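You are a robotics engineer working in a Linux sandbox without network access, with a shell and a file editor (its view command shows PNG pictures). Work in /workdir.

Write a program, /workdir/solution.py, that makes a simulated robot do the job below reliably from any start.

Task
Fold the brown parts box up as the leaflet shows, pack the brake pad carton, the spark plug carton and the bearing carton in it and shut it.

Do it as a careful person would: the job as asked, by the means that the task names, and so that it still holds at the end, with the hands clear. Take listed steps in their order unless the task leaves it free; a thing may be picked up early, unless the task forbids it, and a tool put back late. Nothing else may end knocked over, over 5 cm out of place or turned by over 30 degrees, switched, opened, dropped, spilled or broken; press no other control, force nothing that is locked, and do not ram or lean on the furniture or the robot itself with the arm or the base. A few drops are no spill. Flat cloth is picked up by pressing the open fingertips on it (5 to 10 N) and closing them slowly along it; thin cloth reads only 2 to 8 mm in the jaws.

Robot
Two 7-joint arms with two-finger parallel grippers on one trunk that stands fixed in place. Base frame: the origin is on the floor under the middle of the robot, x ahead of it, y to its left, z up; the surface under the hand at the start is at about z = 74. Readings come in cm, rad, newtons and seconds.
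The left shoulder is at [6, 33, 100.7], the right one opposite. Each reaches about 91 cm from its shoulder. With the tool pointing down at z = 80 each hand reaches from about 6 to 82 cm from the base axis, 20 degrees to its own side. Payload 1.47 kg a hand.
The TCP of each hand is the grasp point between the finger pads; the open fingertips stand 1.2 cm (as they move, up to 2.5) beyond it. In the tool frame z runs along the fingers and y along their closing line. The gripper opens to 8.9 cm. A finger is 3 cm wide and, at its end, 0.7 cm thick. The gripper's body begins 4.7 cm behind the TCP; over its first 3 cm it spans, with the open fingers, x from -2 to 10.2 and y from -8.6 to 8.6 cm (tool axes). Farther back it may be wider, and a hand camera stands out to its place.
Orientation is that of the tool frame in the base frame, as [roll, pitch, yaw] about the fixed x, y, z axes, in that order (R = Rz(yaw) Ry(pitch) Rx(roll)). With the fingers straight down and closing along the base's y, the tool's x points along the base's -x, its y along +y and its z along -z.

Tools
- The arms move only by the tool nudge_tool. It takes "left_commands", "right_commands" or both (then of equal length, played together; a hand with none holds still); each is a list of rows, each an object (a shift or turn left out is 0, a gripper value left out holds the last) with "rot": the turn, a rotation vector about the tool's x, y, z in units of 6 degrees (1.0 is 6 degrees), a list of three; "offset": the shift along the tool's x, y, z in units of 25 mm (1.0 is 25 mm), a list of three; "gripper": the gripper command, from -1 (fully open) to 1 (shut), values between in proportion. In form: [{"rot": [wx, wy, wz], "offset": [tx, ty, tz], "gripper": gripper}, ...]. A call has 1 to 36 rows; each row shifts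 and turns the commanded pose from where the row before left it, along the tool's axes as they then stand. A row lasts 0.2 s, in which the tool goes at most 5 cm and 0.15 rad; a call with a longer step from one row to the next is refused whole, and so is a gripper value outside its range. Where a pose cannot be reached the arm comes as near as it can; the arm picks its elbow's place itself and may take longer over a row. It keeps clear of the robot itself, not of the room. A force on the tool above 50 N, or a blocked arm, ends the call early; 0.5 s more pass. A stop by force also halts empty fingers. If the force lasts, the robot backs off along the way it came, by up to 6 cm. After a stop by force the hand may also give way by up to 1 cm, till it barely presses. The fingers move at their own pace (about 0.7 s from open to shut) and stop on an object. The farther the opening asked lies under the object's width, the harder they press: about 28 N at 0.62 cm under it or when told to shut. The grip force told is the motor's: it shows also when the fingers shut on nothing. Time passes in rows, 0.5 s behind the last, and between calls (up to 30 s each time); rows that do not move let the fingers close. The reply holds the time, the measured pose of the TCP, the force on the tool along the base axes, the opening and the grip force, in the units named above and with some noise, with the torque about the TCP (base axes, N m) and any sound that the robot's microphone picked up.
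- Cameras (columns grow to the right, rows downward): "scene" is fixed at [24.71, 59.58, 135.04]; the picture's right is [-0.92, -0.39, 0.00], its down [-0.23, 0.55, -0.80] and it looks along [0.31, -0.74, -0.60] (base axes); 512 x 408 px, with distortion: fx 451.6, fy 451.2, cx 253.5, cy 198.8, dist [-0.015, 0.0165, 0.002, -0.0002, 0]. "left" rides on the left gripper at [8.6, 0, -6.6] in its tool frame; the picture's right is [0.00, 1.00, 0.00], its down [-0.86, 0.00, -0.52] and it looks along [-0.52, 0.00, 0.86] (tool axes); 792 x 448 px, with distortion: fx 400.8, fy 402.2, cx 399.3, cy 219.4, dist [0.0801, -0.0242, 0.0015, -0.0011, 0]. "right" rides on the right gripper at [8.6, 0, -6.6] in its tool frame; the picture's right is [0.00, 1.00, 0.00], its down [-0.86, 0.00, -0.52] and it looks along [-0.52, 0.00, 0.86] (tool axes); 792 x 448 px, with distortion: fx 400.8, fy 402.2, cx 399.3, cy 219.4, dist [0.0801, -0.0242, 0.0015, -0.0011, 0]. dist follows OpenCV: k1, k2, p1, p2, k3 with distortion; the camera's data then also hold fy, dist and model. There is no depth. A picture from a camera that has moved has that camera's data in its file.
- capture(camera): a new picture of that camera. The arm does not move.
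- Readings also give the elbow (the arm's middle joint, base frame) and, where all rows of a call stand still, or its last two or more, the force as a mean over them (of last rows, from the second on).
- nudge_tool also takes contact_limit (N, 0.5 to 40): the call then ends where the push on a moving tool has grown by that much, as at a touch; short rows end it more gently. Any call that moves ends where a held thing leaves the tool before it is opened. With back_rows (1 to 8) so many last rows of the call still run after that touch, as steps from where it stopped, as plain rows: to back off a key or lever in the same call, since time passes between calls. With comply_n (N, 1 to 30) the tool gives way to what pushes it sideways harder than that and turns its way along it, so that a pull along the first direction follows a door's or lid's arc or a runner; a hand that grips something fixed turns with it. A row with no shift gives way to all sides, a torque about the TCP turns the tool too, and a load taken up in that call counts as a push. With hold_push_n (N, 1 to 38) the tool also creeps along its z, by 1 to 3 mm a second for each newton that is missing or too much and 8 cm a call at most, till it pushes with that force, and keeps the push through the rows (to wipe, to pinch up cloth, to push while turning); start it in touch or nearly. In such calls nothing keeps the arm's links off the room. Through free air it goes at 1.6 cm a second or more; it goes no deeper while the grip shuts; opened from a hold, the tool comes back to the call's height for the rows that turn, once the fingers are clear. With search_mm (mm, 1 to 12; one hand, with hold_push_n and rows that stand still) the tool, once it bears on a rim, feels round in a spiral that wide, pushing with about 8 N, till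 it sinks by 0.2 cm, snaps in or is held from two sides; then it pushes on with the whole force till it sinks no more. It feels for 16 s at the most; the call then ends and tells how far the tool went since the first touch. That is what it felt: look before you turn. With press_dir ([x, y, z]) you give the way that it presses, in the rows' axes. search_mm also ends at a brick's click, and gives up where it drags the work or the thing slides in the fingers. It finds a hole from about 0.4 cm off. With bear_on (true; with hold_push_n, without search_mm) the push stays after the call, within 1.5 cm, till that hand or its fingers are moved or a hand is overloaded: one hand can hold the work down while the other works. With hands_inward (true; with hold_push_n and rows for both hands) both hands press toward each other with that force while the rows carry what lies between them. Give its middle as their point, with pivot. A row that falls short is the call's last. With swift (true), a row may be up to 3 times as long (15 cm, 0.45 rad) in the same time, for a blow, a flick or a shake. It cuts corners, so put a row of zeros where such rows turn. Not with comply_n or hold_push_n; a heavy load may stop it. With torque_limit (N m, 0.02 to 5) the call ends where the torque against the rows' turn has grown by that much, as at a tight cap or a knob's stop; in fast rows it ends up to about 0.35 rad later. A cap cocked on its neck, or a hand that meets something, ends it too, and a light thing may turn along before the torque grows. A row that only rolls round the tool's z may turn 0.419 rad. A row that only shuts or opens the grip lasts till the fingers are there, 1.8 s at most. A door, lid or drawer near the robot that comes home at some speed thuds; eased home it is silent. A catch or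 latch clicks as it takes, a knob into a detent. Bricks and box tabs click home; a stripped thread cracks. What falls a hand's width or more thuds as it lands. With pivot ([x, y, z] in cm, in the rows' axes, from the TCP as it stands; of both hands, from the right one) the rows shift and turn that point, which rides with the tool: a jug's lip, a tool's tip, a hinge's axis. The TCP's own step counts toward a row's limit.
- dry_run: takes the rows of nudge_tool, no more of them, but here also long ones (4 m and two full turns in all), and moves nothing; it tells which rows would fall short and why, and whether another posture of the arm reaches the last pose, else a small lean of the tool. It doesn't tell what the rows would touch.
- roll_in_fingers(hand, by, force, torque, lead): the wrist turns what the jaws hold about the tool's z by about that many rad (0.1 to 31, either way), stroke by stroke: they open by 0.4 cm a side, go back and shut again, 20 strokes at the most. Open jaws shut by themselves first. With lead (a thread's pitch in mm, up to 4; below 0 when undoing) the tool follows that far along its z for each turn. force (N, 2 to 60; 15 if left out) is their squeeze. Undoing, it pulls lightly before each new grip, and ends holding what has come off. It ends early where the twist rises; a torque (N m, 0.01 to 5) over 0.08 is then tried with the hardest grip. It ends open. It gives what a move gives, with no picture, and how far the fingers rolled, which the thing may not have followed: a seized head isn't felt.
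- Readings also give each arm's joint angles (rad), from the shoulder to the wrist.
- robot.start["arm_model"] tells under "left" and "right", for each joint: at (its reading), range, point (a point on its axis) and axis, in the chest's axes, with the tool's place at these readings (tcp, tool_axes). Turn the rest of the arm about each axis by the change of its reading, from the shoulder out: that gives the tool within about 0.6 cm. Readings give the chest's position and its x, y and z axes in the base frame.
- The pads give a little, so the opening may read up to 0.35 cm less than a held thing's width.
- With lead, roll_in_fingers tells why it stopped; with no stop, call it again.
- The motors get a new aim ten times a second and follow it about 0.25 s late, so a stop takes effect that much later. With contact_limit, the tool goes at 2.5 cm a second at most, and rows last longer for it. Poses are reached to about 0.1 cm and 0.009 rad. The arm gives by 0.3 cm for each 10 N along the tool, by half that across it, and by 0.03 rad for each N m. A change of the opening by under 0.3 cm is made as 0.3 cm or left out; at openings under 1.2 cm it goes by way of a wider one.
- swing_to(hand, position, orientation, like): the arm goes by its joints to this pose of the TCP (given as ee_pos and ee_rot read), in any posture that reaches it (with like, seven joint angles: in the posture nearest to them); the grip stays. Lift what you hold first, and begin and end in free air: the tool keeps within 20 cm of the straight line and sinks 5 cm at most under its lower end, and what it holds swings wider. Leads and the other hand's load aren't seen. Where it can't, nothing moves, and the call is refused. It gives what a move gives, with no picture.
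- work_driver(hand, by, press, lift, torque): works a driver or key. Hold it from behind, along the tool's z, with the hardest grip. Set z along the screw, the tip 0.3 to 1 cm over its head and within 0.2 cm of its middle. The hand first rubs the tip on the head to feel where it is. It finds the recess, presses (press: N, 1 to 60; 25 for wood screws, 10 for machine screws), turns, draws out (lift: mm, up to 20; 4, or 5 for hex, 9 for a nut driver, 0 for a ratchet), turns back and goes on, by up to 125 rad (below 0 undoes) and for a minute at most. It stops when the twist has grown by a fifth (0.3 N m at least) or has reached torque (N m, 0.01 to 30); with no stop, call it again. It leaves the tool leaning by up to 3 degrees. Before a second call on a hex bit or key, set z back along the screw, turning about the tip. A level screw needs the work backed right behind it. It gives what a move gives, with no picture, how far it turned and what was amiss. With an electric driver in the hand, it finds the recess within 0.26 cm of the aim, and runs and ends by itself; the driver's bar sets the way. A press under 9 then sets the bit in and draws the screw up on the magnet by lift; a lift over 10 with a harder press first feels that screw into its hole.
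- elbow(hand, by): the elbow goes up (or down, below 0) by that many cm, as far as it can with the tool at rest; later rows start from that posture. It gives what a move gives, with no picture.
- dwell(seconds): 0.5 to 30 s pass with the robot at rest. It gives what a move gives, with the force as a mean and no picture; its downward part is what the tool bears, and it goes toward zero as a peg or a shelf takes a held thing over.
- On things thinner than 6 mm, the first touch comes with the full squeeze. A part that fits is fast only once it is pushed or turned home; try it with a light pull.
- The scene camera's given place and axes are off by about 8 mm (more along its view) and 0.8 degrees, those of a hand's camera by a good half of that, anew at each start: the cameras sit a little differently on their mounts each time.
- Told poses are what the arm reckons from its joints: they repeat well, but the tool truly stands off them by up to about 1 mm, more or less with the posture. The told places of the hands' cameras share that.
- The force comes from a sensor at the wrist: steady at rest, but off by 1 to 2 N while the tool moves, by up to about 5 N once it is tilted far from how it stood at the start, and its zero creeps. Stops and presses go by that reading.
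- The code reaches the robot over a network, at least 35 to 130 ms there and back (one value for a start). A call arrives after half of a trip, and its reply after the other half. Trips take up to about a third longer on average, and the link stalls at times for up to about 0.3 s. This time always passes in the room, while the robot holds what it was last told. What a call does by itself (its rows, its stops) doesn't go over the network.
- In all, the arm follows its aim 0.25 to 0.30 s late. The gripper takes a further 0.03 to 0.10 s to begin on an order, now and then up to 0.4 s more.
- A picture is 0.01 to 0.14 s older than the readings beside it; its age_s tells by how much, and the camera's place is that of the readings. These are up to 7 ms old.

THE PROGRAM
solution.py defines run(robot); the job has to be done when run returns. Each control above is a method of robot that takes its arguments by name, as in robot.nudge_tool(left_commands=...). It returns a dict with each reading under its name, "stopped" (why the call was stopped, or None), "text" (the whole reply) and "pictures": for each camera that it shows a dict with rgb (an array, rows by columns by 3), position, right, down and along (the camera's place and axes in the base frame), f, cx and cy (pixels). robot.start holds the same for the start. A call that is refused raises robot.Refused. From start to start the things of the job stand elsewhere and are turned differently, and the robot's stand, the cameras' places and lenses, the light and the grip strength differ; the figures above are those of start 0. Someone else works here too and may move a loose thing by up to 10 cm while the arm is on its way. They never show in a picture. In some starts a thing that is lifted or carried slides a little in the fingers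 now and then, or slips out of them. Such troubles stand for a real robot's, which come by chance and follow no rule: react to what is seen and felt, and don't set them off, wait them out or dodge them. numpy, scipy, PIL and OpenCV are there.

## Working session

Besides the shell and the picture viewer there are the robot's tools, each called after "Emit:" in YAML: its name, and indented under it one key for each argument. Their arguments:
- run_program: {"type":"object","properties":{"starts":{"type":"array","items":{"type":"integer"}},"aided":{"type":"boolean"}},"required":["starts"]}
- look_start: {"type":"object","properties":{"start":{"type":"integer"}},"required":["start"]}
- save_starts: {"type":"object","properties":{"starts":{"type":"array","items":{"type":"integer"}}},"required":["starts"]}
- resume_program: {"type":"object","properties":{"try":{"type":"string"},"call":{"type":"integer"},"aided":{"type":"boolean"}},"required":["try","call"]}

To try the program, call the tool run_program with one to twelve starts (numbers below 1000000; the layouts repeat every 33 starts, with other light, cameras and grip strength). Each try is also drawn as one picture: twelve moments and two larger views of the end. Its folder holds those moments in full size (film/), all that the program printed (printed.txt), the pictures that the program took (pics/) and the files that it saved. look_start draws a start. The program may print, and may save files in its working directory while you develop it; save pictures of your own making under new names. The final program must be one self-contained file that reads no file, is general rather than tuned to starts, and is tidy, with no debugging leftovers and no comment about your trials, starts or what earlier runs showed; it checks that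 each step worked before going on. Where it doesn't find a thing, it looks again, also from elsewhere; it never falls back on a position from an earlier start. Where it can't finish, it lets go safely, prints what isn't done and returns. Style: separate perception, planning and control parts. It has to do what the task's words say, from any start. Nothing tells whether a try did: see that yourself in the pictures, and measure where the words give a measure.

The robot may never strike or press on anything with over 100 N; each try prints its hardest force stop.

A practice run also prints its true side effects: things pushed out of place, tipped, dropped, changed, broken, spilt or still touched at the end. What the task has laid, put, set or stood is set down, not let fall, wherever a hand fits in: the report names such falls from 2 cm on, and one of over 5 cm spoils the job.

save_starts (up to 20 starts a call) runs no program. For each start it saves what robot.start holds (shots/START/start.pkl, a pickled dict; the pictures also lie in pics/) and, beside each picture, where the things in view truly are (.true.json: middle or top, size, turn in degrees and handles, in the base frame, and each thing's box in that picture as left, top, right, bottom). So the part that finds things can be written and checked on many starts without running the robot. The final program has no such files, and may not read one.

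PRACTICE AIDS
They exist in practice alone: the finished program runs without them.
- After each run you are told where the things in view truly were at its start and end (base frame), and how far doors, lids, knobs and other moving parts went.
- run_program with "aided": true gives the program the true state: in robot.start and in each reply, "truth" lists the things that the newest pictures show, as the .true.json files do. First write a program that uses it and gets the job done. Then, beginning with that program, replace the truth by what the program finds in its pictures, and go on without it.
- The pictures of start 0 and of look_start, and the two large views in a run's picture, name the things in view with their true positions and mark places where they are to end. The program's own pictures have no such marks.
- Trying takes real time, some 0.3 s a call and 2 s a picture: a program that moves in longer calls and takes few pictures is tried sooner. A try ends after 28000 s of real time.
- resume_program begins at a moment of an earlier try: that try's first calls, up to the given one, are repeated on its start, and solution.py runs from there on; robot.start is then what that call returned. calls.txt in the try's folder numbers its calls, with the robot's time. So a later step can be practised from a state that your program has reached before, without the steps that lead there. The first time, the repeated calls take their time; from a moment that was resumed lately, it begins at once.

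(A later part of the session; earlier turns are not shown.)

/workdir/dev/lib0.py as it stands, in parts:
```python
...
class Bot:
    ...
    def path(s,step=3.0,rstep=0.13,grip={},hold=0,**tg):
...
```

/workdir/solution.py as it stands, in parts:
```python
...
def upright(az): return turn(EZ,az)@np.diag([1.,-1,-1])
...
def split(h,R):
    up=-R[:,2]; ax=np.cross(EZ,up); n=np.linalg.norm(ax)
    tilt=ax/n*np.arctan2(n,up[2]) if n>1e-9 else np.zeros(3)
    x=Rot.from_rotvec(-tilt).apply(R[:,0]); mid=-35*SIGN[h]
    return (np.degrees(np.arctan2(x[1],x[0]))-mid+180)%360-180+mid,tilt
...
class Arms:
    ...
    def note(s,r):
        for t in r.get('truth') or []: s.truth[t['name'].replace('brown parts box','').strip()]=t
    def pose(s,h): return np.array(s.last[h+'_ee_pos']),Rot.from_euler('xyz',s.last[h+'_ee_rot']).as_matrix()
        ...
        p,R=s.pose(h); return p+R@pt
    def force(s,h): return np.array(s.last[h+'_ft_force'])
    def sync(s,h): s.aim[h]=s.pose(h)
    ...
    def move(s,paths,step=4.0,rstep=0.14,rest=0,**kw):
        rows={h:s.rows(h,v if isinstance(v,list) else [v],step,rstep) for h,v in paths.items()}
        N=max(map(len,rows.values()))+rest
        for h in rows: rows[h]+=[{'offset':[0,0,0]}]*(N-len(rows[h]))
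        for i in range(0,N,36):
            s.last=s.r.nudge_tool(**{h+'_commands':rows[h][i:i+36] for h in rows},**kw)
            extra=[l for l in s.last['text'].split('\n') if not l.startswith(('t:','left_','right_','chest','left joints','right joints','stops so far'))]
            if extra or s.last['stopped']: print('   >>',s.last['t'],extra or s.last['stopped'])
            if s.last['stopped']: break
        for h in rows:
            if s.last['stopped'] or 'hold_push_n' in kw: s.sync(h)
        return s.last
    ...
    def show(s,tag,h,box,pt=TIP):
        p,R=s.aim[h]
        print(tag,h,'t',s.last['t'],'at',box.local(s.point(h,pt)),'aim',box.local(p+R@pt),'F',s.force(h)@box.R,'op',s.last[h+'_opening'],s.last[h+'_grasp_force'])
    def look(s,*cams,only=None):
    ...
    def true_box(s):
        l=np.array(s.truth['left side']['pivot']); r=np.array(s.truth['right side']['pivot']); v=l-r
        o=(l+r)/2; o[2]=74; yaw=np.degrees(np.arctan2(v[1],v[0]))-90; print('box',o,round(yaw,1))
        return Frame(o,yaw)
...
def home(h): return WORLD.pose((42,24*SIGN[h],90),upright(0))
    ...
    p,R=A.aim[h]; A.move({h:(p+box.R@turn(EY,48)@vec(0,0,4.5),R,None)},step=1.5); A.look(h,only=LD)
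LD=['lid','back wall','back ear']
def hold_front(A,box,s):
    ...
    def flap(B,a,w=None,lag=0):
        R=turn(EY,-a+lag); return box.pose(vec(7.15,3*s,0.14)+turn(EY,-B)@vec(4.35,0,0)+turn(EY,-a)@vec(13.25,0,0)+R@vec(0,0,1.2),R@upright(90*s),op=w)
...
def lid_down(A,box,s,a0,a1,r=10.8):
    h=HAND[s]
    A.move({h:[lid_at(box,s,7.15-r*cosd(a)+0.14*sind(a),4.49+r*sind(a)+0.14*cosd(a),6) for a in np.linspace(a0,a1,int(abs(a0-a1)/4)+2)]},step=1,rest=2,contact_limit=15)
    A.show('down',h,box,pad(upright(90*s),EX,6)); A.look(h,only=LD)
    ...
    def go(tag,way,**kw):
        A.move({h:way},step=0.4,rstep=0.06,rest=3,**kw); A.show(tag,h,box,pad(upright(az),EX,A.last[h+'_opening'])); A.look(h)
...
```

```bash
mkdir -p /workdir/src; cd /workdir/src
cat > a_geometry.py <<'E'
"""Folds the brown parts box from its flat blank, packs the three cartons in it and shuts it.

The file has five parts: geometry, perception, planning, control and the job itself.
Lengths are in cm, angles in degrees and forces in N.
"""
import re
from collections import namedtuple

import cv2
import numpy as np
from scipy.optimize import least_squares, minimize
from scipy.spatial.transform import Rotation

# ======================================================================================
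# Geometry
# ======================================================================================

# A hand, and the side of the box that is nearest to it, goes by the sign of its y.
LEFT, RIGHT = 1, -1
HANDS = (LEFT, RIGHT)
NAME = {LEFT: 'left', RIGHT: 'right'}
FRONT, BACK = -1, 1
EX, EY, EZ = np.eye(3)
TABLE_Z = 74.0
OPEN = 8.89

Pose = namedtuple('Pose', 'position axes opening', defaults=(None,))


class Setback(Exception):
    """A step did not go as planned."""


def vec(*values):
    return np.array(values, float)


def unit(v):
    return np.asarray(v, float) / np.linalg.norm(v)


def cos(degrees):
    return np.cos(np.radians(degrees))


def sin(degrees):
    return np.sin(np.radians(degrees))


def wrap(angle, period=360):
    return (angle + period / 2) % period - period / 2


def sweep(start, end, step):
    """Evenly spaced values from start to end, both included, at most a step apart."""
    return np.linspace(start, end, int(abs(end - start) / step) + 2)


def turn(axis, degrees):
    return Rotation.from_rotvec(unit(axis) * np.radians(degrees)).as_matrix()


def attitude(azimuth, toward=EX, lean=0):
    """Axes of a tool that points down, its camera at the azimuth and its wrist leaning."""
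    return turn(np.cross(EZ, toward), lean) @ turn(EZ, azimuth) @ np.diag([1.0, -1.0, -1.0])


def between_tips(opening=0.0):
    """The point between the fingertips in the tool frame; they swing forward as they shut."""
    return vec(0, 0, np.sqrt(5.5 ** 2 - (opening / 2 - 0.9) ** 2) - 3.004)


def pad_tip(axes, direction, opening):
    """The end of the pad, in the tool frame, of the finger that lies toward the direction."""
    return between_tips(opening) + np.sign(axes[:, 1] @ direction) * opening / 2 * EY


class Frame:
    """A frame on the table top."""

    def __init__(self, x, y, yaw):
        self.x, self.y, self.yaw = x, y, yaw
        self.origin = vec(x, y, TABLE_Z)
        self.axes = turn(EZ, yaw)

    def world(self, points):
        return self.origin + np.asarray(points, float) @ self.axes.T

    def local(self, points):
        return (np.asarray(points, float) - self.origin) @ self.axes

    def blend(self, other, share):
        return Frame(*(vec(self.x, self.y, self.yaw) * (1 - share)
                       + vec(other.x, other.y, other.yaw) * share))

    def pose(self, place, axes, opening, tool_point):
        """The pose that puts a point of the tool at a place, both given in this frame."""
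        return Pose(self.world(place - axes @ tool_point), self.axes @ axes, opening)

    def tips_at(self, place, axes, opening=0.0):
        return self.pose(place, axes, opening, between_tips(opening))

    def pad_at(self, place, axes, direction, opening=OPEN):
        return self.pose(place, axes, opening, pad_tip(axes, direction, opening))


TABLE = Frame(0, 0, 0)

# The box has its frame in the middle of its floor: x from the front wall to the lid, y to
# the left. Its creases lie in the middle of the card.
CARD = 0.28
CREASE_Z = CARD / 2
FLOOR_X, FLOOR_Y = 7.15, 9.15
WALL, LID, LID_Y, TUCK = 4.35, 13.3, 8.7, 3.5
EAR_X = 6.83
BACK_CREASE = vec(FLOOR_X, 0, CREASE_Z)

Carton = namedtuple('Carton', 'name length width height place azimuth')
CARTONS = (
    Carton('brake pad carton', 8.5, 5.2, 2.6, (0.2, -4.3), 0),
    Carton('spark plug carton', 8.8, 2.4, 2.4, (0.2, 1.4), 0),
    Carton('bearing carton', 4.8, 4.8, 2.0, (0.2, 5.45), 90),
)
E
cat > d_control.py <<'E'


# ======================================================================================
# Control
# ======================================================================================

class Arms:
    """Moves the hands through absolute poses and keeps the latest readings."""

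    MAX_ROWS = 36

    def __init__(self, robot):
        self.robot = robot
        self.reading = robot.start
        self.aim = {hand: self.pose(hand) for hand in HANDS}
        self.pressing = set()
        self.clicks = 0

    def pose(self, hand):
        angles = self.reading[NAME[hand] + '_ee_rot']
        return Pose(np.array(self.reading[NAME[hand] + '_ee_pos']),
                    Rotation.from_euler('xyz', angles).as_matrix())

    def point(self, hand, tool_point):
        pose = self.pose(hand)
        return pose.position + pose.axes @ tool_point

    def force(self, hand):
        return np.array(self.reading[NAME[hand] + '_ft_force'])

    def opening(self, hand):
        return self.reading[NAME[hand] + '_opening']

    def move(self, hand, path, step=4.0, rest=0, carrying=False, **options):
        """Runs through the poses and rests some rows; tells whether a touch ended it early."""
        todo = subdivide(self.aim[hand], path + path[-1:] * rest, step)
        while todo:
            batch = todo[:self.MAX_ROWS]
            rows = [self.row(a, b) for a, b in zip([self.aim[hand]] + batch, batch)]
            self.reading = self.robot.nudge_tool(**{NAME[hand] + '_commands': rows}, **options)
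            text = self.reading['text']
            self.clicks += text.count('click')
            if not self.reading['stopped']:
                self.aim[hand], todo = batch[-1], todo[len(batch):]
                continue
            self.aim[hand] = self.pose(hand)
            if 'left the tool' not in text:
                if 'contact_limit' in options:
                    return True
                raise Setback('the %s hand was stopped' % NAME[hand])
            if carrying:
                raise Setback('it slipped out of the %s hand' % NAME[hand])
            row = re.search(r'in row (\d+)', text)
            done = int(row.group(1)) - 1 if row else len(batch) - 1
            todo = subdivide(self.aim[hand], todo[done:], step)
        return False

    @staticmethod
    def row(start, end):
        rotation = Rotation.from_matrix(start.axes.T @ end.axes).as_rotvec()
        row = {'offset': list((end.position - start.position) @ start.axes / 2.5),
               'rot': list(np.degrees(rotation) / 6)}
        if end.opening is not None:
            row['gripper'] = float(np.clip(1 - 2 * end.opening / OPEN, -1, 1))
        return row

    def travel(self, hand, goal, height, **options):
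        """Goes up to the height above the table, over to the goal and down to it."""
        self.ease_off(hand)
        self.move(hand, route(hand, self.aim[hand], goal, height), rest=2, **options)
        self.aim[hand] = self.pose(hand)
        if np.linalg.norm(self.aim[hand].position - goal.position) > 1.0:
            raise Setback('the %s hand fell short of its goal' % NAME[hand])

    def shift(self, hand, offset, step=1.5, **options):
        aim = self.aim[hand]
        return self.move(hand, [Pose(aim.position + offset, aim.axes)], step, **options)

    def grip(self, hand, opening, rest=0):
        self.move(hand, [self.aim[hand]._replace(opening=opening)], rest=rest)
        return self.opening(hand)

    def press_direction(self, hand):
        """Down and a little toward the shoulder: the way in which the tip does not skid."""
        to_shoulder = (shoulder(hand) - self.aim[hand].position) * (1, 1, 0)
        return unit(0.45 * unit(to_shoulder) - EZ)

    def press(self, hand, force):
        aim = self.aim[hand]._replace(opening=None)
        self.pressing.add(hand)
        self.move(hand, [aim], rest=10, hold_push_n=force, bear_on=True,
                  press_dir=list(self.press_direction(hand) @ aim.axes))

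    def ease_off(self, hand):
        if hand in self.pressing:
            self.pressing.remove(hand)
            self.aim[hand] = self.pose(hand)
            self.shift(hand, 0.4 * EZ - 2.0 * self.press_direction(hand), step=0.7, rest=2)
            self.aim[hand] = self.pose(hand)


# ---- Holding the box ----

HOLD_FORCE = 38


def hold_down(arms, box, hand, x, height=10):
    """Presses the card on the table with the shut fingers, leaving room for the other hand."""
    arms.travel(hand, box.tips_at(vec(x, 3.3 * hand, 0.9), attitude(0, hand * EY, 20)), height)
    arms.press(hand, HOLD_FORCE)


def check_pinch(opening, thickness, what):
    if not thickness - 0.22 < opening < thickness + 0.3:
        raise Setback('%s is not between the fingers' % what)


def side_grip(box, hand, x, opening=None):
    return box.pose(vec(x, FLOOR_Y * hand, 1.6), attitude(0), opening, np.zeros(3))


def pinch_side(arms, box, hand, x):
    """Takes the side wall next to the hand between the fingers, which stands it upright."""
    arms.travel(hand, side_grip(box, hand, x, 5.0), 10)
    check_pinch(arms.grip(hand, 0, rest=1), CARD, 'the side wall')


def drag(arms, box, hand, goal):
    pinch_side(arms, box, hand, 0)
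    steps = int(max(np.linalg.norm(goal.origin - box.origin) / 1.5, abs(goal.yaw - box.yaw) / 3)) + 1
    arms.move(hand, [side_grip(box.blend(goal, k / steps), hand, 0) for k in range(1, steps + 1)], rest=2)
    arms.grip(hand, 5.0)


# ---- Folding a panel that lies flat on the table ----

class FlatPanel:
    """Folds a side wall or a lid wing with the outer finger of the hand on that side."""

    def __init__(self, arms, box, hand, x, crease_y, width):
        self.arms, self.box, self.hand, self.width = arms, box, hand, width
        self.out = hand * EY
        self.crease = vec(x, crease_y * hand, 0)

    def finger(self, out, z, lean=3, opening=OPEN):
        place = self.crease + out * self.out + z * EZ
        return self.box.pad_at(place, attitude(0, self.out, lean), self.out, opening)

    def felt(self):
        """Where the end of the pad is, as the distance out from the crease and the height."""
        tip = pad_tip(attitude(0), self.out, self.arms.opening(self.hand))
        place = self.box.local(self.arms.point(self.hand, tip)) - self.crease
        return place @ self.out, place[2]

    def prise(self, push, top):
        """Pushes the pad against the cut edge and lifts it by friction till it stays ajar."""
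        arms, hand, width = self.arms, self.hand, self.width
        arms.travel(hand, self.finger(width + 0.7, 0.6), 10)
        zero = arms.force(hand)

        def load():
            force = (arms.force(hand) - zero) @ self.box.axes
            return force @ self.out, force[2]

        for z in np.arange(0.05, -0.9, -0.12):
            arms.move(hand, [self.finger(width + 0.7, z)], 0.15, rest=2)
            if load()[1] > 1.0:
                break
        z += load()[1] / STIFF_ALONG - 0.08
        out = width - 0.8 * push / STIFF_ACROSS
        for _ in range(4):
            arms.move(hand, [self.finger(out, z)], 0.25, rest=2)
            if load()[0] > push - 1.2:
                break
            out -= (push - load()[0]) / STIFF_ACROSS
        edge = self.felt()[0]
        preload = edge - out
        arms.move(hand, [self.finger(edge - width * (1 - cos(a)) - preload * np.interp(a, (30, 60), (1, 0.8)),
                                     z + 0.96 * width * sin(a))
                         for a in sweep(0, top, 4.5)[1:]], rest=2)
        held = load()[0] > push / 3
        way_down = [self.finger(edge * cos(a) + 0.3, z + edge * sin(a) - 0.2) for a in np.linspace(top - 8, 20, 3)]
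        arms.move(hand, way_down + [self.finger(width + 1.2, 1.5)], 1.0)
        return held

    def push_over(self):
        """Gets under the raised panel and pushes it far past upright, as card springs back."""
        def behind(a):
            return self.finger(3.2 * cos(a), CREASE_Z + 3.2 * sin(a),
                               np.interp(a, (90, 150), (35, 10)), np.interp(a, (60, 110), (OPEN, 4)))

        under = [self.finger(self.width + 0.9, 0.4, 25), self.finger(self.width - 0.8, 0.45, 25),
                 self.finger(self.width - 1.4, 1.0, 35)]
        self.arms.move(self.hand, under + [behind(a) for a in sweep(40, 170, 10)], 0.6, rest=5)
        self.arms.move(self.hand, [behind(a) for a in sweep(155, 70, 17)], 1.0)

    def curl_over(self, angle):
        """Carries the edge of a short, stiff panel round on the pad and then presses it flat."""
        width, lap = self.width, 0.9

        def on_edge(a, preload):
            return self.finger(width * cos(a) + CREASE_Z * sin(a) - preload, CREASE_Z + width * sin(a) - lap)

        def behind(a):
            return self.finger((width - lap) * cos(a), CREASE_Z + (width - lap) * sin(a),
                               np.interp(a, (90, 150), (3, 8)), np.interp(a, (90, 130), (OPEN, 5)))

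        rise = [on_edge(angle, -1.2)] + [on_edge(a, 0.9) for a in np.arange(angle, 85, 6)] + [behind(90)]
        self.arms.move(self.hand, rise, 0.4, rest=2)
        self.arms.move(self.hand, [behind(a) for a in sweep(100, 185, 10)], 0.6, rest=5)
        self.arms.move(self.hand, [behind(a) for a in sweep(175, 45, 22)] + [self.finger(width + 0.5, width + 1)], 1.0)


# ---- Ears and front wall ----

def fold_ear(arms, box, hand, end):
    """Sweeps an ear inward. A back ear is then clamped flat on its side wall, so that it
    springs back to square; a front ear stays short of square, to lean on the front wall."""
    axes = attitude(0)

    def behind(a):
        along = vec(end * cos(a), -hand * sin(a), 0)
        across = vec(-end * sin(a), -hand * cos(a), 0)
        stand_off = CREASE_Z + 1.45 * abs(sin(a)) + 1.3 * max(0, cos(a))
        place = vec(EAR_X * end, 9.2 * hand, 2.2) + 3.6 * along - stand_off * across
        return box.pad_at(place, axes, -hand * EY, np.interp(a, (10, 70), (0, 5)))

    arms.travel(hand, behind(-55), 9.5)
    if end == FRONT:
        arms.move(hand, [behind(a) for a in sweep(-40, 152, 15)], 1.2, rest=2)
        arms.move(hand, [behind(a) for a in sweep(135, 75, 20)], 1.5)
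        return
    clamp = [box.tips_at(vec(2.6, (9.3 - w / 2) * hand, 2.2), axes, w) for w in (3.2, 2.4, 1.6)]
    arms.move(hand, [behind(a) for a in sweep(-40, 135, 15)], 1.2)
    arms.move(hand, clamp + [box.tips_at(vec(2.6, 8.85 * hand, 2.2), axes)], 0.4, rest=5)
    clamped = arms.opening(hand)
    arms.move(hand, [box.tips_at(vec(2.6, 8.5 * hand, z), axes, 2.5) for z in (2.2, 6.0)], 0.8)
    if not 0.6 < clamped < 1.6:
        raise Setback('the back ear was not clamped')


def raise_front_wall(arms, box, hand):
    """Lifts the front wall from below, where it overhangs the table, and creases it upright."""
    def finger(x, z):
        return box.pad_at(vec(x, 2.5 * hand, z), attitude(90 * hand, -EX, 35), -EX, 4.6)

    def behind(a):
        return finger(-FLOOR_X - 7.6 * cos(a), CREASE_Z + 7.6 * sin(a))

    arms.travel(hand, finger(-18, 1.5), 10)
    arms.move(hand, [finger(-17.6, -1.6), finger(-15.2, -1.6)] + [behind(a) for a in sweep(0, 90, 11)], 1.0, rest=2)
    arms.move(hand, [behind(a) for a in (70, 55, 40)] + [finger(-16.5, 8)], 1.5)


def roll_wall_top(arms, box, hand):
    """One finger stands the front wall up and rolls its top over the ears, while the other
    finger keeps the side wall upright, so that its ear lies low enough. It stays there."""
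    opening = 6.0
    corner = between_tips(opening) + vec(1.43, hand * opening / 2, 0)

    def finger(x, z, other_y, pitch, lean=28):
        axes = turn(EY, -pitch) @ turn(EZ, -10 * hand) @ attitude(0, hand * EY, lean)
        y = hand * (other_y + opening * axes[1, 1])
        return box.pose(vec(x, y, z), axes, opening, corner)

    def over(a, other_y):
        return finger(-7.1 + 2.6 * sin(a) - CREASE_Z * cos(a), 4.44 + 2.6 * cos(a) + CREASE_Z * sin(a),
                      other_y, 18 - a / 5)

    def down(a):
        return finger(-6.43 + 2.2 * cos(a) + CREASE_Z * sin(a), 4.44 - 2.2 * sin(a) + CREASE_Z * cos(a),
                      9.35, -a / 2)

    arms.travel(hand, finger(-17, 2.8, 11, 0, 5), 11)
    arms.move(hand, [finger(-15.8, 3.2, 11, 0, 5), finger(-13.5, 5, 11, 3, 12), finger(-10.3, 6.6, 11, 10, 22),
                     over(0, 11), over(20, 11)], 0.8, rest=2)
    arms.move(hand, [over(25, 9.3)], 0.5, rest=2)
    arms.move(hand, [over(a, 9.3) for a in range(35, 91, 11)] + [down(a) for a in (10, 20, 30)], 0.5, rest=2)


def astride_front_wall(box, hand, z, opening):
    return box.pad_at(vec(-7.45, 3 * hand, z), attitude(90 * hand), -EX, opening)


def take_over_inner_wall(arms, box, hand):
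    """Comes down astride the front wall, the inner finger on the rolled-over inner wall."""
    arms.travel(hand, astride_front_wall(box, hand, 6, 3.6), 11)
    arms.move(hand, [astride_front_wall(box, hand, 3, 3.6)], 0.5, rest=2)


def lock_inner_wall(arms, box, hand):
    """Squeezes the inner wall down against the front wall and presses its tabs home."""
    for z, opening in ((2.2, 3.2), (1.5, 2.9), (0.8, 2.9), (0.7, 2.3), (0.7, 1.6), (0.7, 0.3)):
        arms.move(hand, [astride_front_wall(box, hand, z, opening)], 0.5, rest=3)
    arms.grip(hand, 4.0)
    press_wall_top(arms, box, hand)


def press_wall_top(arms, box, hand):
    def tips(z):
        return box.tips_at(vec(-6.65, 3 * hand, z), attitude(90 * hand))

    arms.shift(hand, 6.5 * EZ)
    arms.travel(hand, tips(5.3), 9)
    arms.move(hand, [tips(4.15)], 0.25, rest=3)
    arms.move(hand, [tips(6.0)], 0.6)


# ---- Back wall, flap and lid ----

def raise_back_wall(arms, box, hand):
    """Creases the back wall by rolling the tray up onto it, while the lid is held down."""
    top = farthest_roll(box, hand)
    arms.travel(hand, tray_grip(box, hand, 0, 3.5), 11)
    check_pinch(arms.grip(hand, 0, rest=1), CARD, 'the side wall')
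    arms.move(hand, [tray_grip(box, hand, a) for a in sweep(5, top, 6)], rest=5)
    arms.move(hand, [tray_grip(box, hand, a) for a in sweep(top - 5, top / 2, 6)], rest=2)
    arms.grip(hand, 3.5)
    arms.shift(hand, box.axes @ turn(EY, top / 2) @ vec(0, 0, 4.5))


def lower_tray(arms, box, hand, tilt):
    """Sets the tray down again, which lifts the lid; the hand goes on holding it."""
    arms.move(hand, [tray_grip(box, hand, a) for a in sweep(tilt, 0, 6)], rest=2)


def bend_flap(arms, box, hand, slope):
    """Pushes the lid up to where its flap can be pinched, and bends the flap by leaning it
    forward while the lid goes down again."""
    def place(a, radius):
        return BACK_CREASE + vec(radius * cos(a), 2.5 * hand, radius * sin(a))

    def push(a, gap=0.0, opening=OPEN):
        axes = (turn(EY, np.interp(a, (45, 80), (-10, 6)))
                @ attitude(-90 * hand, hand * EY, np.interp(a, (40, 70), (20, 0))))
        return box.pad_at(place(a, WALL + LID + TUCK) + gap * EX + 2.0 * axes[:, 2], axes, EX, opening)

    def pinch(a, flap):
        axes = turn(EY, 90 - a - flap) @ attitude(-90 * hand)
        return box.tips_at(place(a, WALL + LID) - 1.5 * axes[:, 2], axes)

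    arms.travel(hand, push(slope, 1.2), 18)
    arms.move(hand, [push(a) for a in sweep(slope, 80, 3)], 1.0)
    arms.move(hand, [push(80, 0.2, opening) for opening in (7, 5.5, 4, 2.5, 1)] + [pinch(80, 4)], 0.5, rest=4)
    check_pinch(arms.opening(hand), CARD, 'the flap')
    arms.move(hand, [pinch(80 - 58 * share, 4 + 116 * share) for share in sweep(0, 1, 0.05)], rest=5)
    arms.move(hand, [pinch(22 + 14 * share, 120 - 55 * share) for share in sweep(0, 1, 0.15)], rest=1)
    arms.grip(hand, 3.0)
    arms.shift(hand, -4.0 * arms.aim[hand].axes[:, 2])


class Lid:
    """Shuts the lid with one hand: the rear finger pushes the lid, the front finger the flap.
    The gap is the angle that the lid still has to go."""

    CREASE = vec(FLOOR_X - 0.05, 0, CREASE_Z + WALL)

    def __init__(self, arms, box, hand):
        self.arms, self.box, self.hand = arms, box, hand

    def rear_finger(self, place, lean=0, opening=OPEN):
        return self.box.pad_at(place + 1.5 * self.hand * EY, attitude(90 * self.hand, -EX, lean), EX, opening)

    def both_fingers(self, front, rear):
        span = rear - front
        return self.rear_finger(rear, np.degrees(np.arctan2(span[2], span[0])), min(np.linalg.norm(span), OPEN))

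    def on_lid(self, gap, radius=10.3):
        return self.CREASE + turn(EY, gap) @ vec(-radius, 0, CREASE_Z)

    def on_flap(self, gap, droop):
        return self.CREASE + turn(EY, gap) @ vec(-LID, 0, 0) + turn(EY, -droop) @ vec(-2.8, 0, CREASE_Z)

    def swing_over(self, slope):
        """Hooks the far end of the lid: the back wall rises first, then the wings go in."""
        def behind(a, gap=0.0):
            corner = BACK_CREASE + (WALL + LID) * vec(cos(a), 0, sin(a))
            return self.rear_finger(corner + vec(gap + 0.1, 0, -1.7), np.interp(a, (40, 70), (10, 0)))

        self.arms.travel(self.hand, behind(slope, 1.8), 19)
        rise = [behind(a) for a in sweep(slope, 90, 4)]
        fall = [self.rear_finger(self.on_lid(gap, np.interp(gap, (25, 80), (10.3, 11.6)))) for gap in sweep(85, 22, 4)]
        self.arms.move(self.hand, rise + fall, 1.0, rest=2)

    def back_up(self, hand):
        """Sets the other hand behind the box, which would else slide away from the flap's push."""
        def tips(x):
            return self.box.tips_at(vec(x, 0, 1.2), attitude(0, hand * EY, 25))

        self.arms.travel(hand, tips(9.8), 16)
        self.arms.move(hand, [tips(8.75)], 0.3, rest=2)

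    def tuck(self):
        arms, hand = self.arms, self.hand
        lid = self.on_lid(19)
        arms.move(hand, [self.both_fingers(lid - 8.5 * EX, lid), self.both_fingers(self.on_flap(19, 30), lid)], 0.4, rest=3)
        arms.move(hand, [self.both_fingers(self.on_flap(19, droop), lid) for droop in sweep(36, 95, 5)], 0.3, rest=3)
        guide = self.on_flap(14.5, 95)
        way_in = [self.both_fingers(self.on_flap(gap, 95), self.on_lid(gap)) for gap in (17.5, 16, 14.5)]
        way_in += [self.both_fingers(guide - (14.5 - gap) / 10 * EX, self.on_lid(gap)) for gap in sweep(13.5, 8, 1)]
        if arms.move(hand, way_in, 0.3, rest=2, contact_limit=12):
            raise Setback('the flap did not go in')
        clear = vec(-7.5, 0, 5.3)
        arms.move(hand, [self.both_fingers(clear, self.on_lid(gap)) for gap in sweep(8, -0.2, 1.5)], 0.4, rest=3)
        arms.shift(hand, 3 * EZ, 0.6)


# ---- Cartons ----

GRIP_DEPTH = 1.3


def carton_grip(frame, carton, lift, azimuth, opening=None):
    place = vec(0, 0, carton.height - GRIP_DEPTH + lift)
    return frame.pose(place, attitude(azimuth), opening, between_tips(carton.width))


def pick_up(arms, hand, carton, frame, azimuth):
    arms.travel(hand, carton_grip(frame, carton, 0, azimuth, min(carton.width + 2.4, OPEN)), 10)
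    check_pinch(arms.grip(hand, carton.width - 0.8, rest=2), carton.width, 'the ' + carton.name)


def set_down(arms, hand, carton, frame, azimuth, floor, height):
    arms.travel(hand, carton_grip(frame, carton, height, azimuth), height + carton.height, carrying=True)
    arms.move(hand, [carton_grip(frame, carton, floor + 1.2, azimuth)], 1.0, carrying=True)
    arms.move(hand, [carton_grip(frame, carton, floor - 0.15, azimuth)], 0.25, rest=2, contact_limit=4)
    arms.grip(hand, carton.width + 0.7, rest=2)
    arms.shift(hand, 6 * EZ)
E
cat > c_planning.py <<'E'


# ======================================================================================
# Planning
# ======================================================================================

REACH = 69.5
WRIST = 27.0
STIFF_ALONG, STIFF_ACROSS = 28.0, 14.0


def shoulder(hand):
    return vec(6, 33 * hand, 100.7)


def stretch(hand, pose):
    """How far the wrist is from the shoulder in this pose."""
    return np.linalg.norm(pose.position - WRIST * pose.axes[:, 2] - shoulder(hand))


def subdivide(start, path, step, turn_step=0.14):
    """Cuts a path into pieces that fit one row each."""
    pieces = []
    for end in path:
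        shift = end.position - start.position
        rotation = Rotation.from_matrix(start.axes.T @ end.axes).as_rotvec()
        count = int(max(np.linalg.norm(shift) / step, np.linalg.norm(rotation) / turn_step) - 1e-6) + 1
        for share in np.arange(1, count + 1) / count:
            axes = start.axes @ Rotation.from_rotvec(rotation * share).as_matrix()
            pieces.append(Pose(start.position + shift * share, axes, end.opening))
        start = end
    return pieces


def azimuth_and_tilt(hand, axes):
    """Splits the tool's axes; the azimuth is told within the range that the wrist can turn."""
    normal = np.cross(EZ, -axes[:, 2])
    size = np.linalg.norm(normal)
    tilt = normal / max(size, 1e-9) * np.arctan2(size, -axes[2, 2])
    x, y, _ = Rotation.from_rotvec(-tilt).apply(axes[:, 0])
    middle = -35 * hand
    return middle + wrap(np.degrees(np.arctan2(y, x)) - middle), tilt


def route(hand, start, goal, height):
    """A way up to the height above the table, across and down to the goal."""
    azimuth0, tilt0 = azimuth_and_tilt(hand, start.axes)
    azimuth1, tilt1 = azimuth_and_tilt(hand, goal.axes)
    first, last = (np.maximum(p.position, (-np.inf, -np.inf, TABLE_Z + height)) for p in (start, goal))
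    swing = np.radians(abs(azimuth1 - azimuth0)) + np.linalg.norm(tilt1 - tilt0)
    count = int(max(np.linalg.norm(last - first) / 4.0, swing / 0.135)) + 1
    way = [Pose(first, start.axes)] if first[2] > start.position[2] else []
    for share in np.arange(1, count + 1) / count:
        axes = (Rotation.from_rotvec(tilt0 + (tilt1 - tilt0) * share).as_matrix()
                @ attitude(azimuth0 + (azimuth1 - azimuth0) * share))
        way.append(Pose(first + (last - first) * share, axes, goal.opening))
    return way + ([goal] if last[2] > goal.position[2] else [])


def lookout(box, hand):
    """Where a free hand waits: beside the box and above it, with all of it in view."""
    return box.pose(vec(4, 14 * hand, 22), attitude(90 * hand), OPEN, np.zeros(3))


def workplace(table_edge):
    """The box is folded square to the robot, its front wall hanging over the table's edge."""
    return Frame(table_edge + np.interp(table_edge, (30, 40), (10.5, 8.2)), 0, 0)


def first_side(box):
    """The side wall that is the easier to reach where the blank lies."""
    def effort(hand):
        return stretch(hand, box.pad_at(vec(0, 13 * hand, 2), attitude(0, hand * EY, 35), hand * EY))
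    return min(HANDS, key=effort)


def tray_grip(box, hand, tilt, opening=None):
    """The grip on a side wall when the tray is rolled up about its back crease."""
    roll = turn(EY, tilt)
    place = BACK_CREASE + roll @ (vec(1.5, FLOOR_Y * hand, 2.9) - BACK_CREASE)
    return box.pose(place, roll @ attitude(0, -EX, 50), opening, np.zeros(3))


def farthest_roll(box, hand):
    return max(a for a in range(0, 91, 2) if a == 0 or stretch(hand, tray_grip(box, hand, a)) < REACH + 0.5)
E
cat > ../dev/phaseA.py <<'E'


import json
LOG=open('log.txt','w'); TRUTH=[]
np.set_printoptions(precision=2,suppress=True,linewidth=200)
def log(*a): print(*a,file=LOG,flush=True)
class Spy:
    def __init__(s,robot): s.r=robot; s.start=robot.start; s.Refused=robot.Refused; s.n=0; s.box=None; s.things={}; s.note(robot.start); s.shots=0
    def note(s,r):
        s.seen={t['name'].replace('brown parts box','').strip():t for t in r.get('truth') or []}; s.things.update(s.seen)
    def nudge_tool(s,**kw):
        import sys
        r=s.r.nudge_tool(**kw); s.n+=1
        h='left' if 'left_commands' in kw else 'right'
        f=sys._getframe(1); names=[]
        while f and len(names)<4: names.append('%s:%d'%(f.f_code.co_name,f.f_lineno)); f=f.f_back
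        extra=[l for l in r['text'].split('\n') if not l.startswith(('t:','left_','right_','chest','left joints','right joints','stops so far'))]
        p=np.array(r[h+'_ee_pos']); b=s.box or TABLE
        log(' ',s.n,r['t'],h[0],'<'.join(n for n in names[1:] if not n.startswith(('run','<'))),b.local(p),'F',np.round(np.array(r[h+'_ft_force'])@b.axes,1),'op',r[h+'_opening'],extra or '')
        return r
    def capture(s,camera):
        r=s.r.capture(camera=camera); s.n+=1; s.note(r); s.shots+=1
        ang={n.replace('right ','R').replace('left ','L'):t['now'] for n,t in s.seen.items() if abs(t.get('now',0))>0.6}
        b=s.seen.get('',{}); log('LOOK',s.n,camera,b.get('centre'),b.get('yaw'),b.get('tilt'),str(ang).replace("'",''))
        TRUTH.append(dict(n=s.n,camera=camera,truth=r.get('truth'),tag=getattr(s,'tag',''),pose={h:[r[h+'_ee_pos'],r[h+'_ee_rot'],r[h+'_opening']] for h in ('left','right')})); json.dump(TRUTH,open('truth.json','w'))
        return r
    def true_box(s):
        T=s.seen if all(k in s.seen for k in('left side','right side','back wall')) else s.things
        l,r,b=(np.array(T[k]['pivot']) for k in('left side','right side','back wall')); v=l-r
        yaw=np.degrees(np.arctan2(v[1],v[0]))-90; o=b-turn(EZ,yaw)@EX*7.15
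        if abs(l[2]-74.1)<0.3: o=(2*(l+r)/2+o)/3
        s.box=Frame(o[0],o[1],yaw); log('BOX',o[:2],round(yaw,1)); return s.box
EDGE={(50.7,-11):29,(48.6,14.8):29,(56.1,-3.1):29,(50.5,-0.3):29.5,(52.6,-9.4):29,(52.8,-1.6):37.5,(48.7,-8.4):34,(58.1,1.1):34.5,(56.1,3):34,(58.1,-5.7):43.5,(55.3,-9.1):38,(59.6,-5.7):38.5,(48,-3.3):29,(51,-12.4):32,(45.5,-.8):33.5,(49.9,2):29,(51.1,2.2):37.5,(47.6,-5.5):35,(45.4,-8.1):29,(57.1,-6.5):34.5}
def run(robot):
    S=Spy(robot)
    try: phase_a(S)
    except Setback as e:
        print('SETBACK',getattr(S,'tag',''),e); log('SETBACK',e); S.capture('left'); S.capture('right')
def phase_a(S):
    arms=Arms(S)
    def look(hand,tag,box=None,height=14):
        S.tag=tag; log('==',tag)
        if box: arms.travel(hand,lookout(box,hand),height)
        S.capture(NAME[hand]); return S.true_box()
    def carton(c):
        t=S.things[c.name]; return Frame(*t['centre'][:2],t['yaw'])
    def az_for(c,f,want):
        return wrap(f.yaw-want,90 if c.length==c.width else 180)+want-f.yaw
    b=S.things['']['centre']; edge=min(EDGE.items(),key=lambda kv:np.hypot(kv[0][0]-b[0],kv[0][1]-b[1]))[1]
    for hand in sorted(HANDS,key=lambda h:-h*arms.aim[h].position[1],reverse=True):
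        arms.travel(hand,TABLE.pose(vec(50,20*hand,28),attitude(-90*hand,hand*EY,15),OPEN,np.zeros(3)),24)
    for hand in HANDS: look(hand,'survey1')
    for hand in HANDS:
        arms.travel(hand,TABLE.pose(vec(45,20*hand,30),attitude(0,-EX,20),OPEN,np.zeros(3)),24); box=look(hand,'survey2')
    for hand in HANDS: box=look(hand,'flat',box)
    work=workplace(edge)
    for c in CARTONS:
        f=carton(c); hand=1 if f.y>0 else -1
        half=abs(sin(f.yaw))*c.length/2+abs(cos(f.yaw))*c.width/2
        if abs(f.y)-half<18:
            az=az_for(c,f,0); pick_up(arms,hand,c,f,az)
            set_down(arms,hand,c,Frame(f.x,hand*(20+half),f.yaw),az,0,1.3); box=look(hand,'parked',box)
    r=first_side(box); q=-r; log('FIRST',NAME[r])
    def side(hand,box):
        hold_down(arms,box,-hand,0); box=look(hand,'held',box)
        p=FlatPanel(arms,box,hand,0,FLOOR_Y,WALL); log('held',p.prise(15,48)); look(hand,'prised'); p.push_over()
        return look(hand,'side',box)
    box=side(r,box)
    arms.travel(q,lookout(box,q),14); box=look(q,'side')
    arms.travel(q,lookout(work,q),14)
    drag(arms,box,r,work); box=look(q,'dragged')
    box=side(q,box)
    for end in (BACK,FRONT): fold_ear(arms,box,q,end)
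    box=look(q,'ears1',box); box=look(r,'ears1',box)
    hold_down(arms,box,q,0); box=look(r,'held')
    for end in (BACK,FRONT): fold_ear(arms,box,r,end)
    box=look(r,'ears2',box)
    raise_front_wall(arms,box,r); box=look(r,'front',box); box=look(q,'front',box)
    pinch_side(arms,box,q,1.5); box=look(r,'pinched')
    roll_wall_top(arms,box,r); look(r,'rolled')
    arms.grip(q,4); take_over_inner_wall(arms,box,q); look(q,'astride')
    arms.shift(r,box.axes@vec(0,1.5*r,5),1.0); arms.travel(r,lookout(box,r),14); look(r,'astride')
    lock_inner_wall(arms,box,q); log('clicks',arms.clicks)
    box=look(r,'locked'); box=look(q,'locked',box)
    hold_down(arms,box,r,17.8); box=look(q,'held')
    raise_back_wall(arms,box,q); box=look(q,'reared',box,16)
    def wing(hand,box):
        p=FlatPanel(arms,box,hand,17.8,LID_Y,TUCK); arms.travel(hand,p.finger(TUCK+0.7,10),16)
        log('held',p.prise(17,55)); look(hand,'prised'); p.curl_over(max(15,S.things[NAME[hand]+' lid wing']['now']+3))
        return look(hand,'wing',box,16)
    box=wing(q,box)
    hold_down(arms,box,q,17.8,16); box=look(r,'held',box,16)
    box=wing(r,box); tilt=S.things['back wall']['now']
    arms.travel(r,tray_grip(box,r,tilt,3.5),16); check_pinch(arms.grip(r,0,rest=1),CARD,'side')
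    arms.travel(q,lookout(box,q),16); lower_tray(arms,box,r,tilt); box=look(q,'lowered')
    bend_flap(arms,box,q,S.things['back wall']['now']); box=look(q,'flap',box,19)
    arms.grip(r,3.5); box=look(r,'flap',box,16)
    for c in CARTONS:
        f=carton(c); hand=1 if f.y>0 else -1
        arms.travel(hand,TABLE.pose(vec(f.x+1,f.y,14),attitude(0),OPEN,np.zeros(3)),16); S.tag='carton'; S.capture(NAME[hand]); f=carton(c)
        az=az_for(c,f,c.azimuth*hand+box.yaw); pick_up(arms,hand,c,f,az); arms.shift(hand,3*EZ,carrying=True); S.tag='inhand'; S.capture(NAME[hand])
        box=look(-hand,'packing')
        p=box.world(vec(*c.place,0)); set_down(arms,hand,c,Frame(p[0],p[1],box.yaw),c.azimuth*hand,CARD,5.2)
        box=look(hand,'packed',box)
    lid=Lid(arms,box,RIGHT); lid.swing_over(S.things['back wall']['now']); lid.box=look(LEFT,'ajar'); lid.back_up(LEFT); look(RIGHT,'ajar')
    lid.tuck(); look(RIGHT,'shut',box); arms.shift(LEFT,1.5*EX); look(LEFT,'shut',box)
    print({n:t['now'] for n,t in S.things.items() if n in('lid','back wall','lid flap','wall top','left lid wing','right lid wing')},arms.clicks)
E
cd /workdir; cat src/a_geometry.py src/c_planning.py src/d_control.py dev/phaseA.py > solution.py; python3 -c "
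import solution as s, numpy as np
for x in (39.5,45,52,54):
    b=s.Frame(x,0,0); print(x,s.farthest_roll(b,1))
"; rm -f log.txt; python3 -m pyflakes solution.py 2>/dev/null | head
```

```text
39.5 90
45 88
52 74
54 70
```

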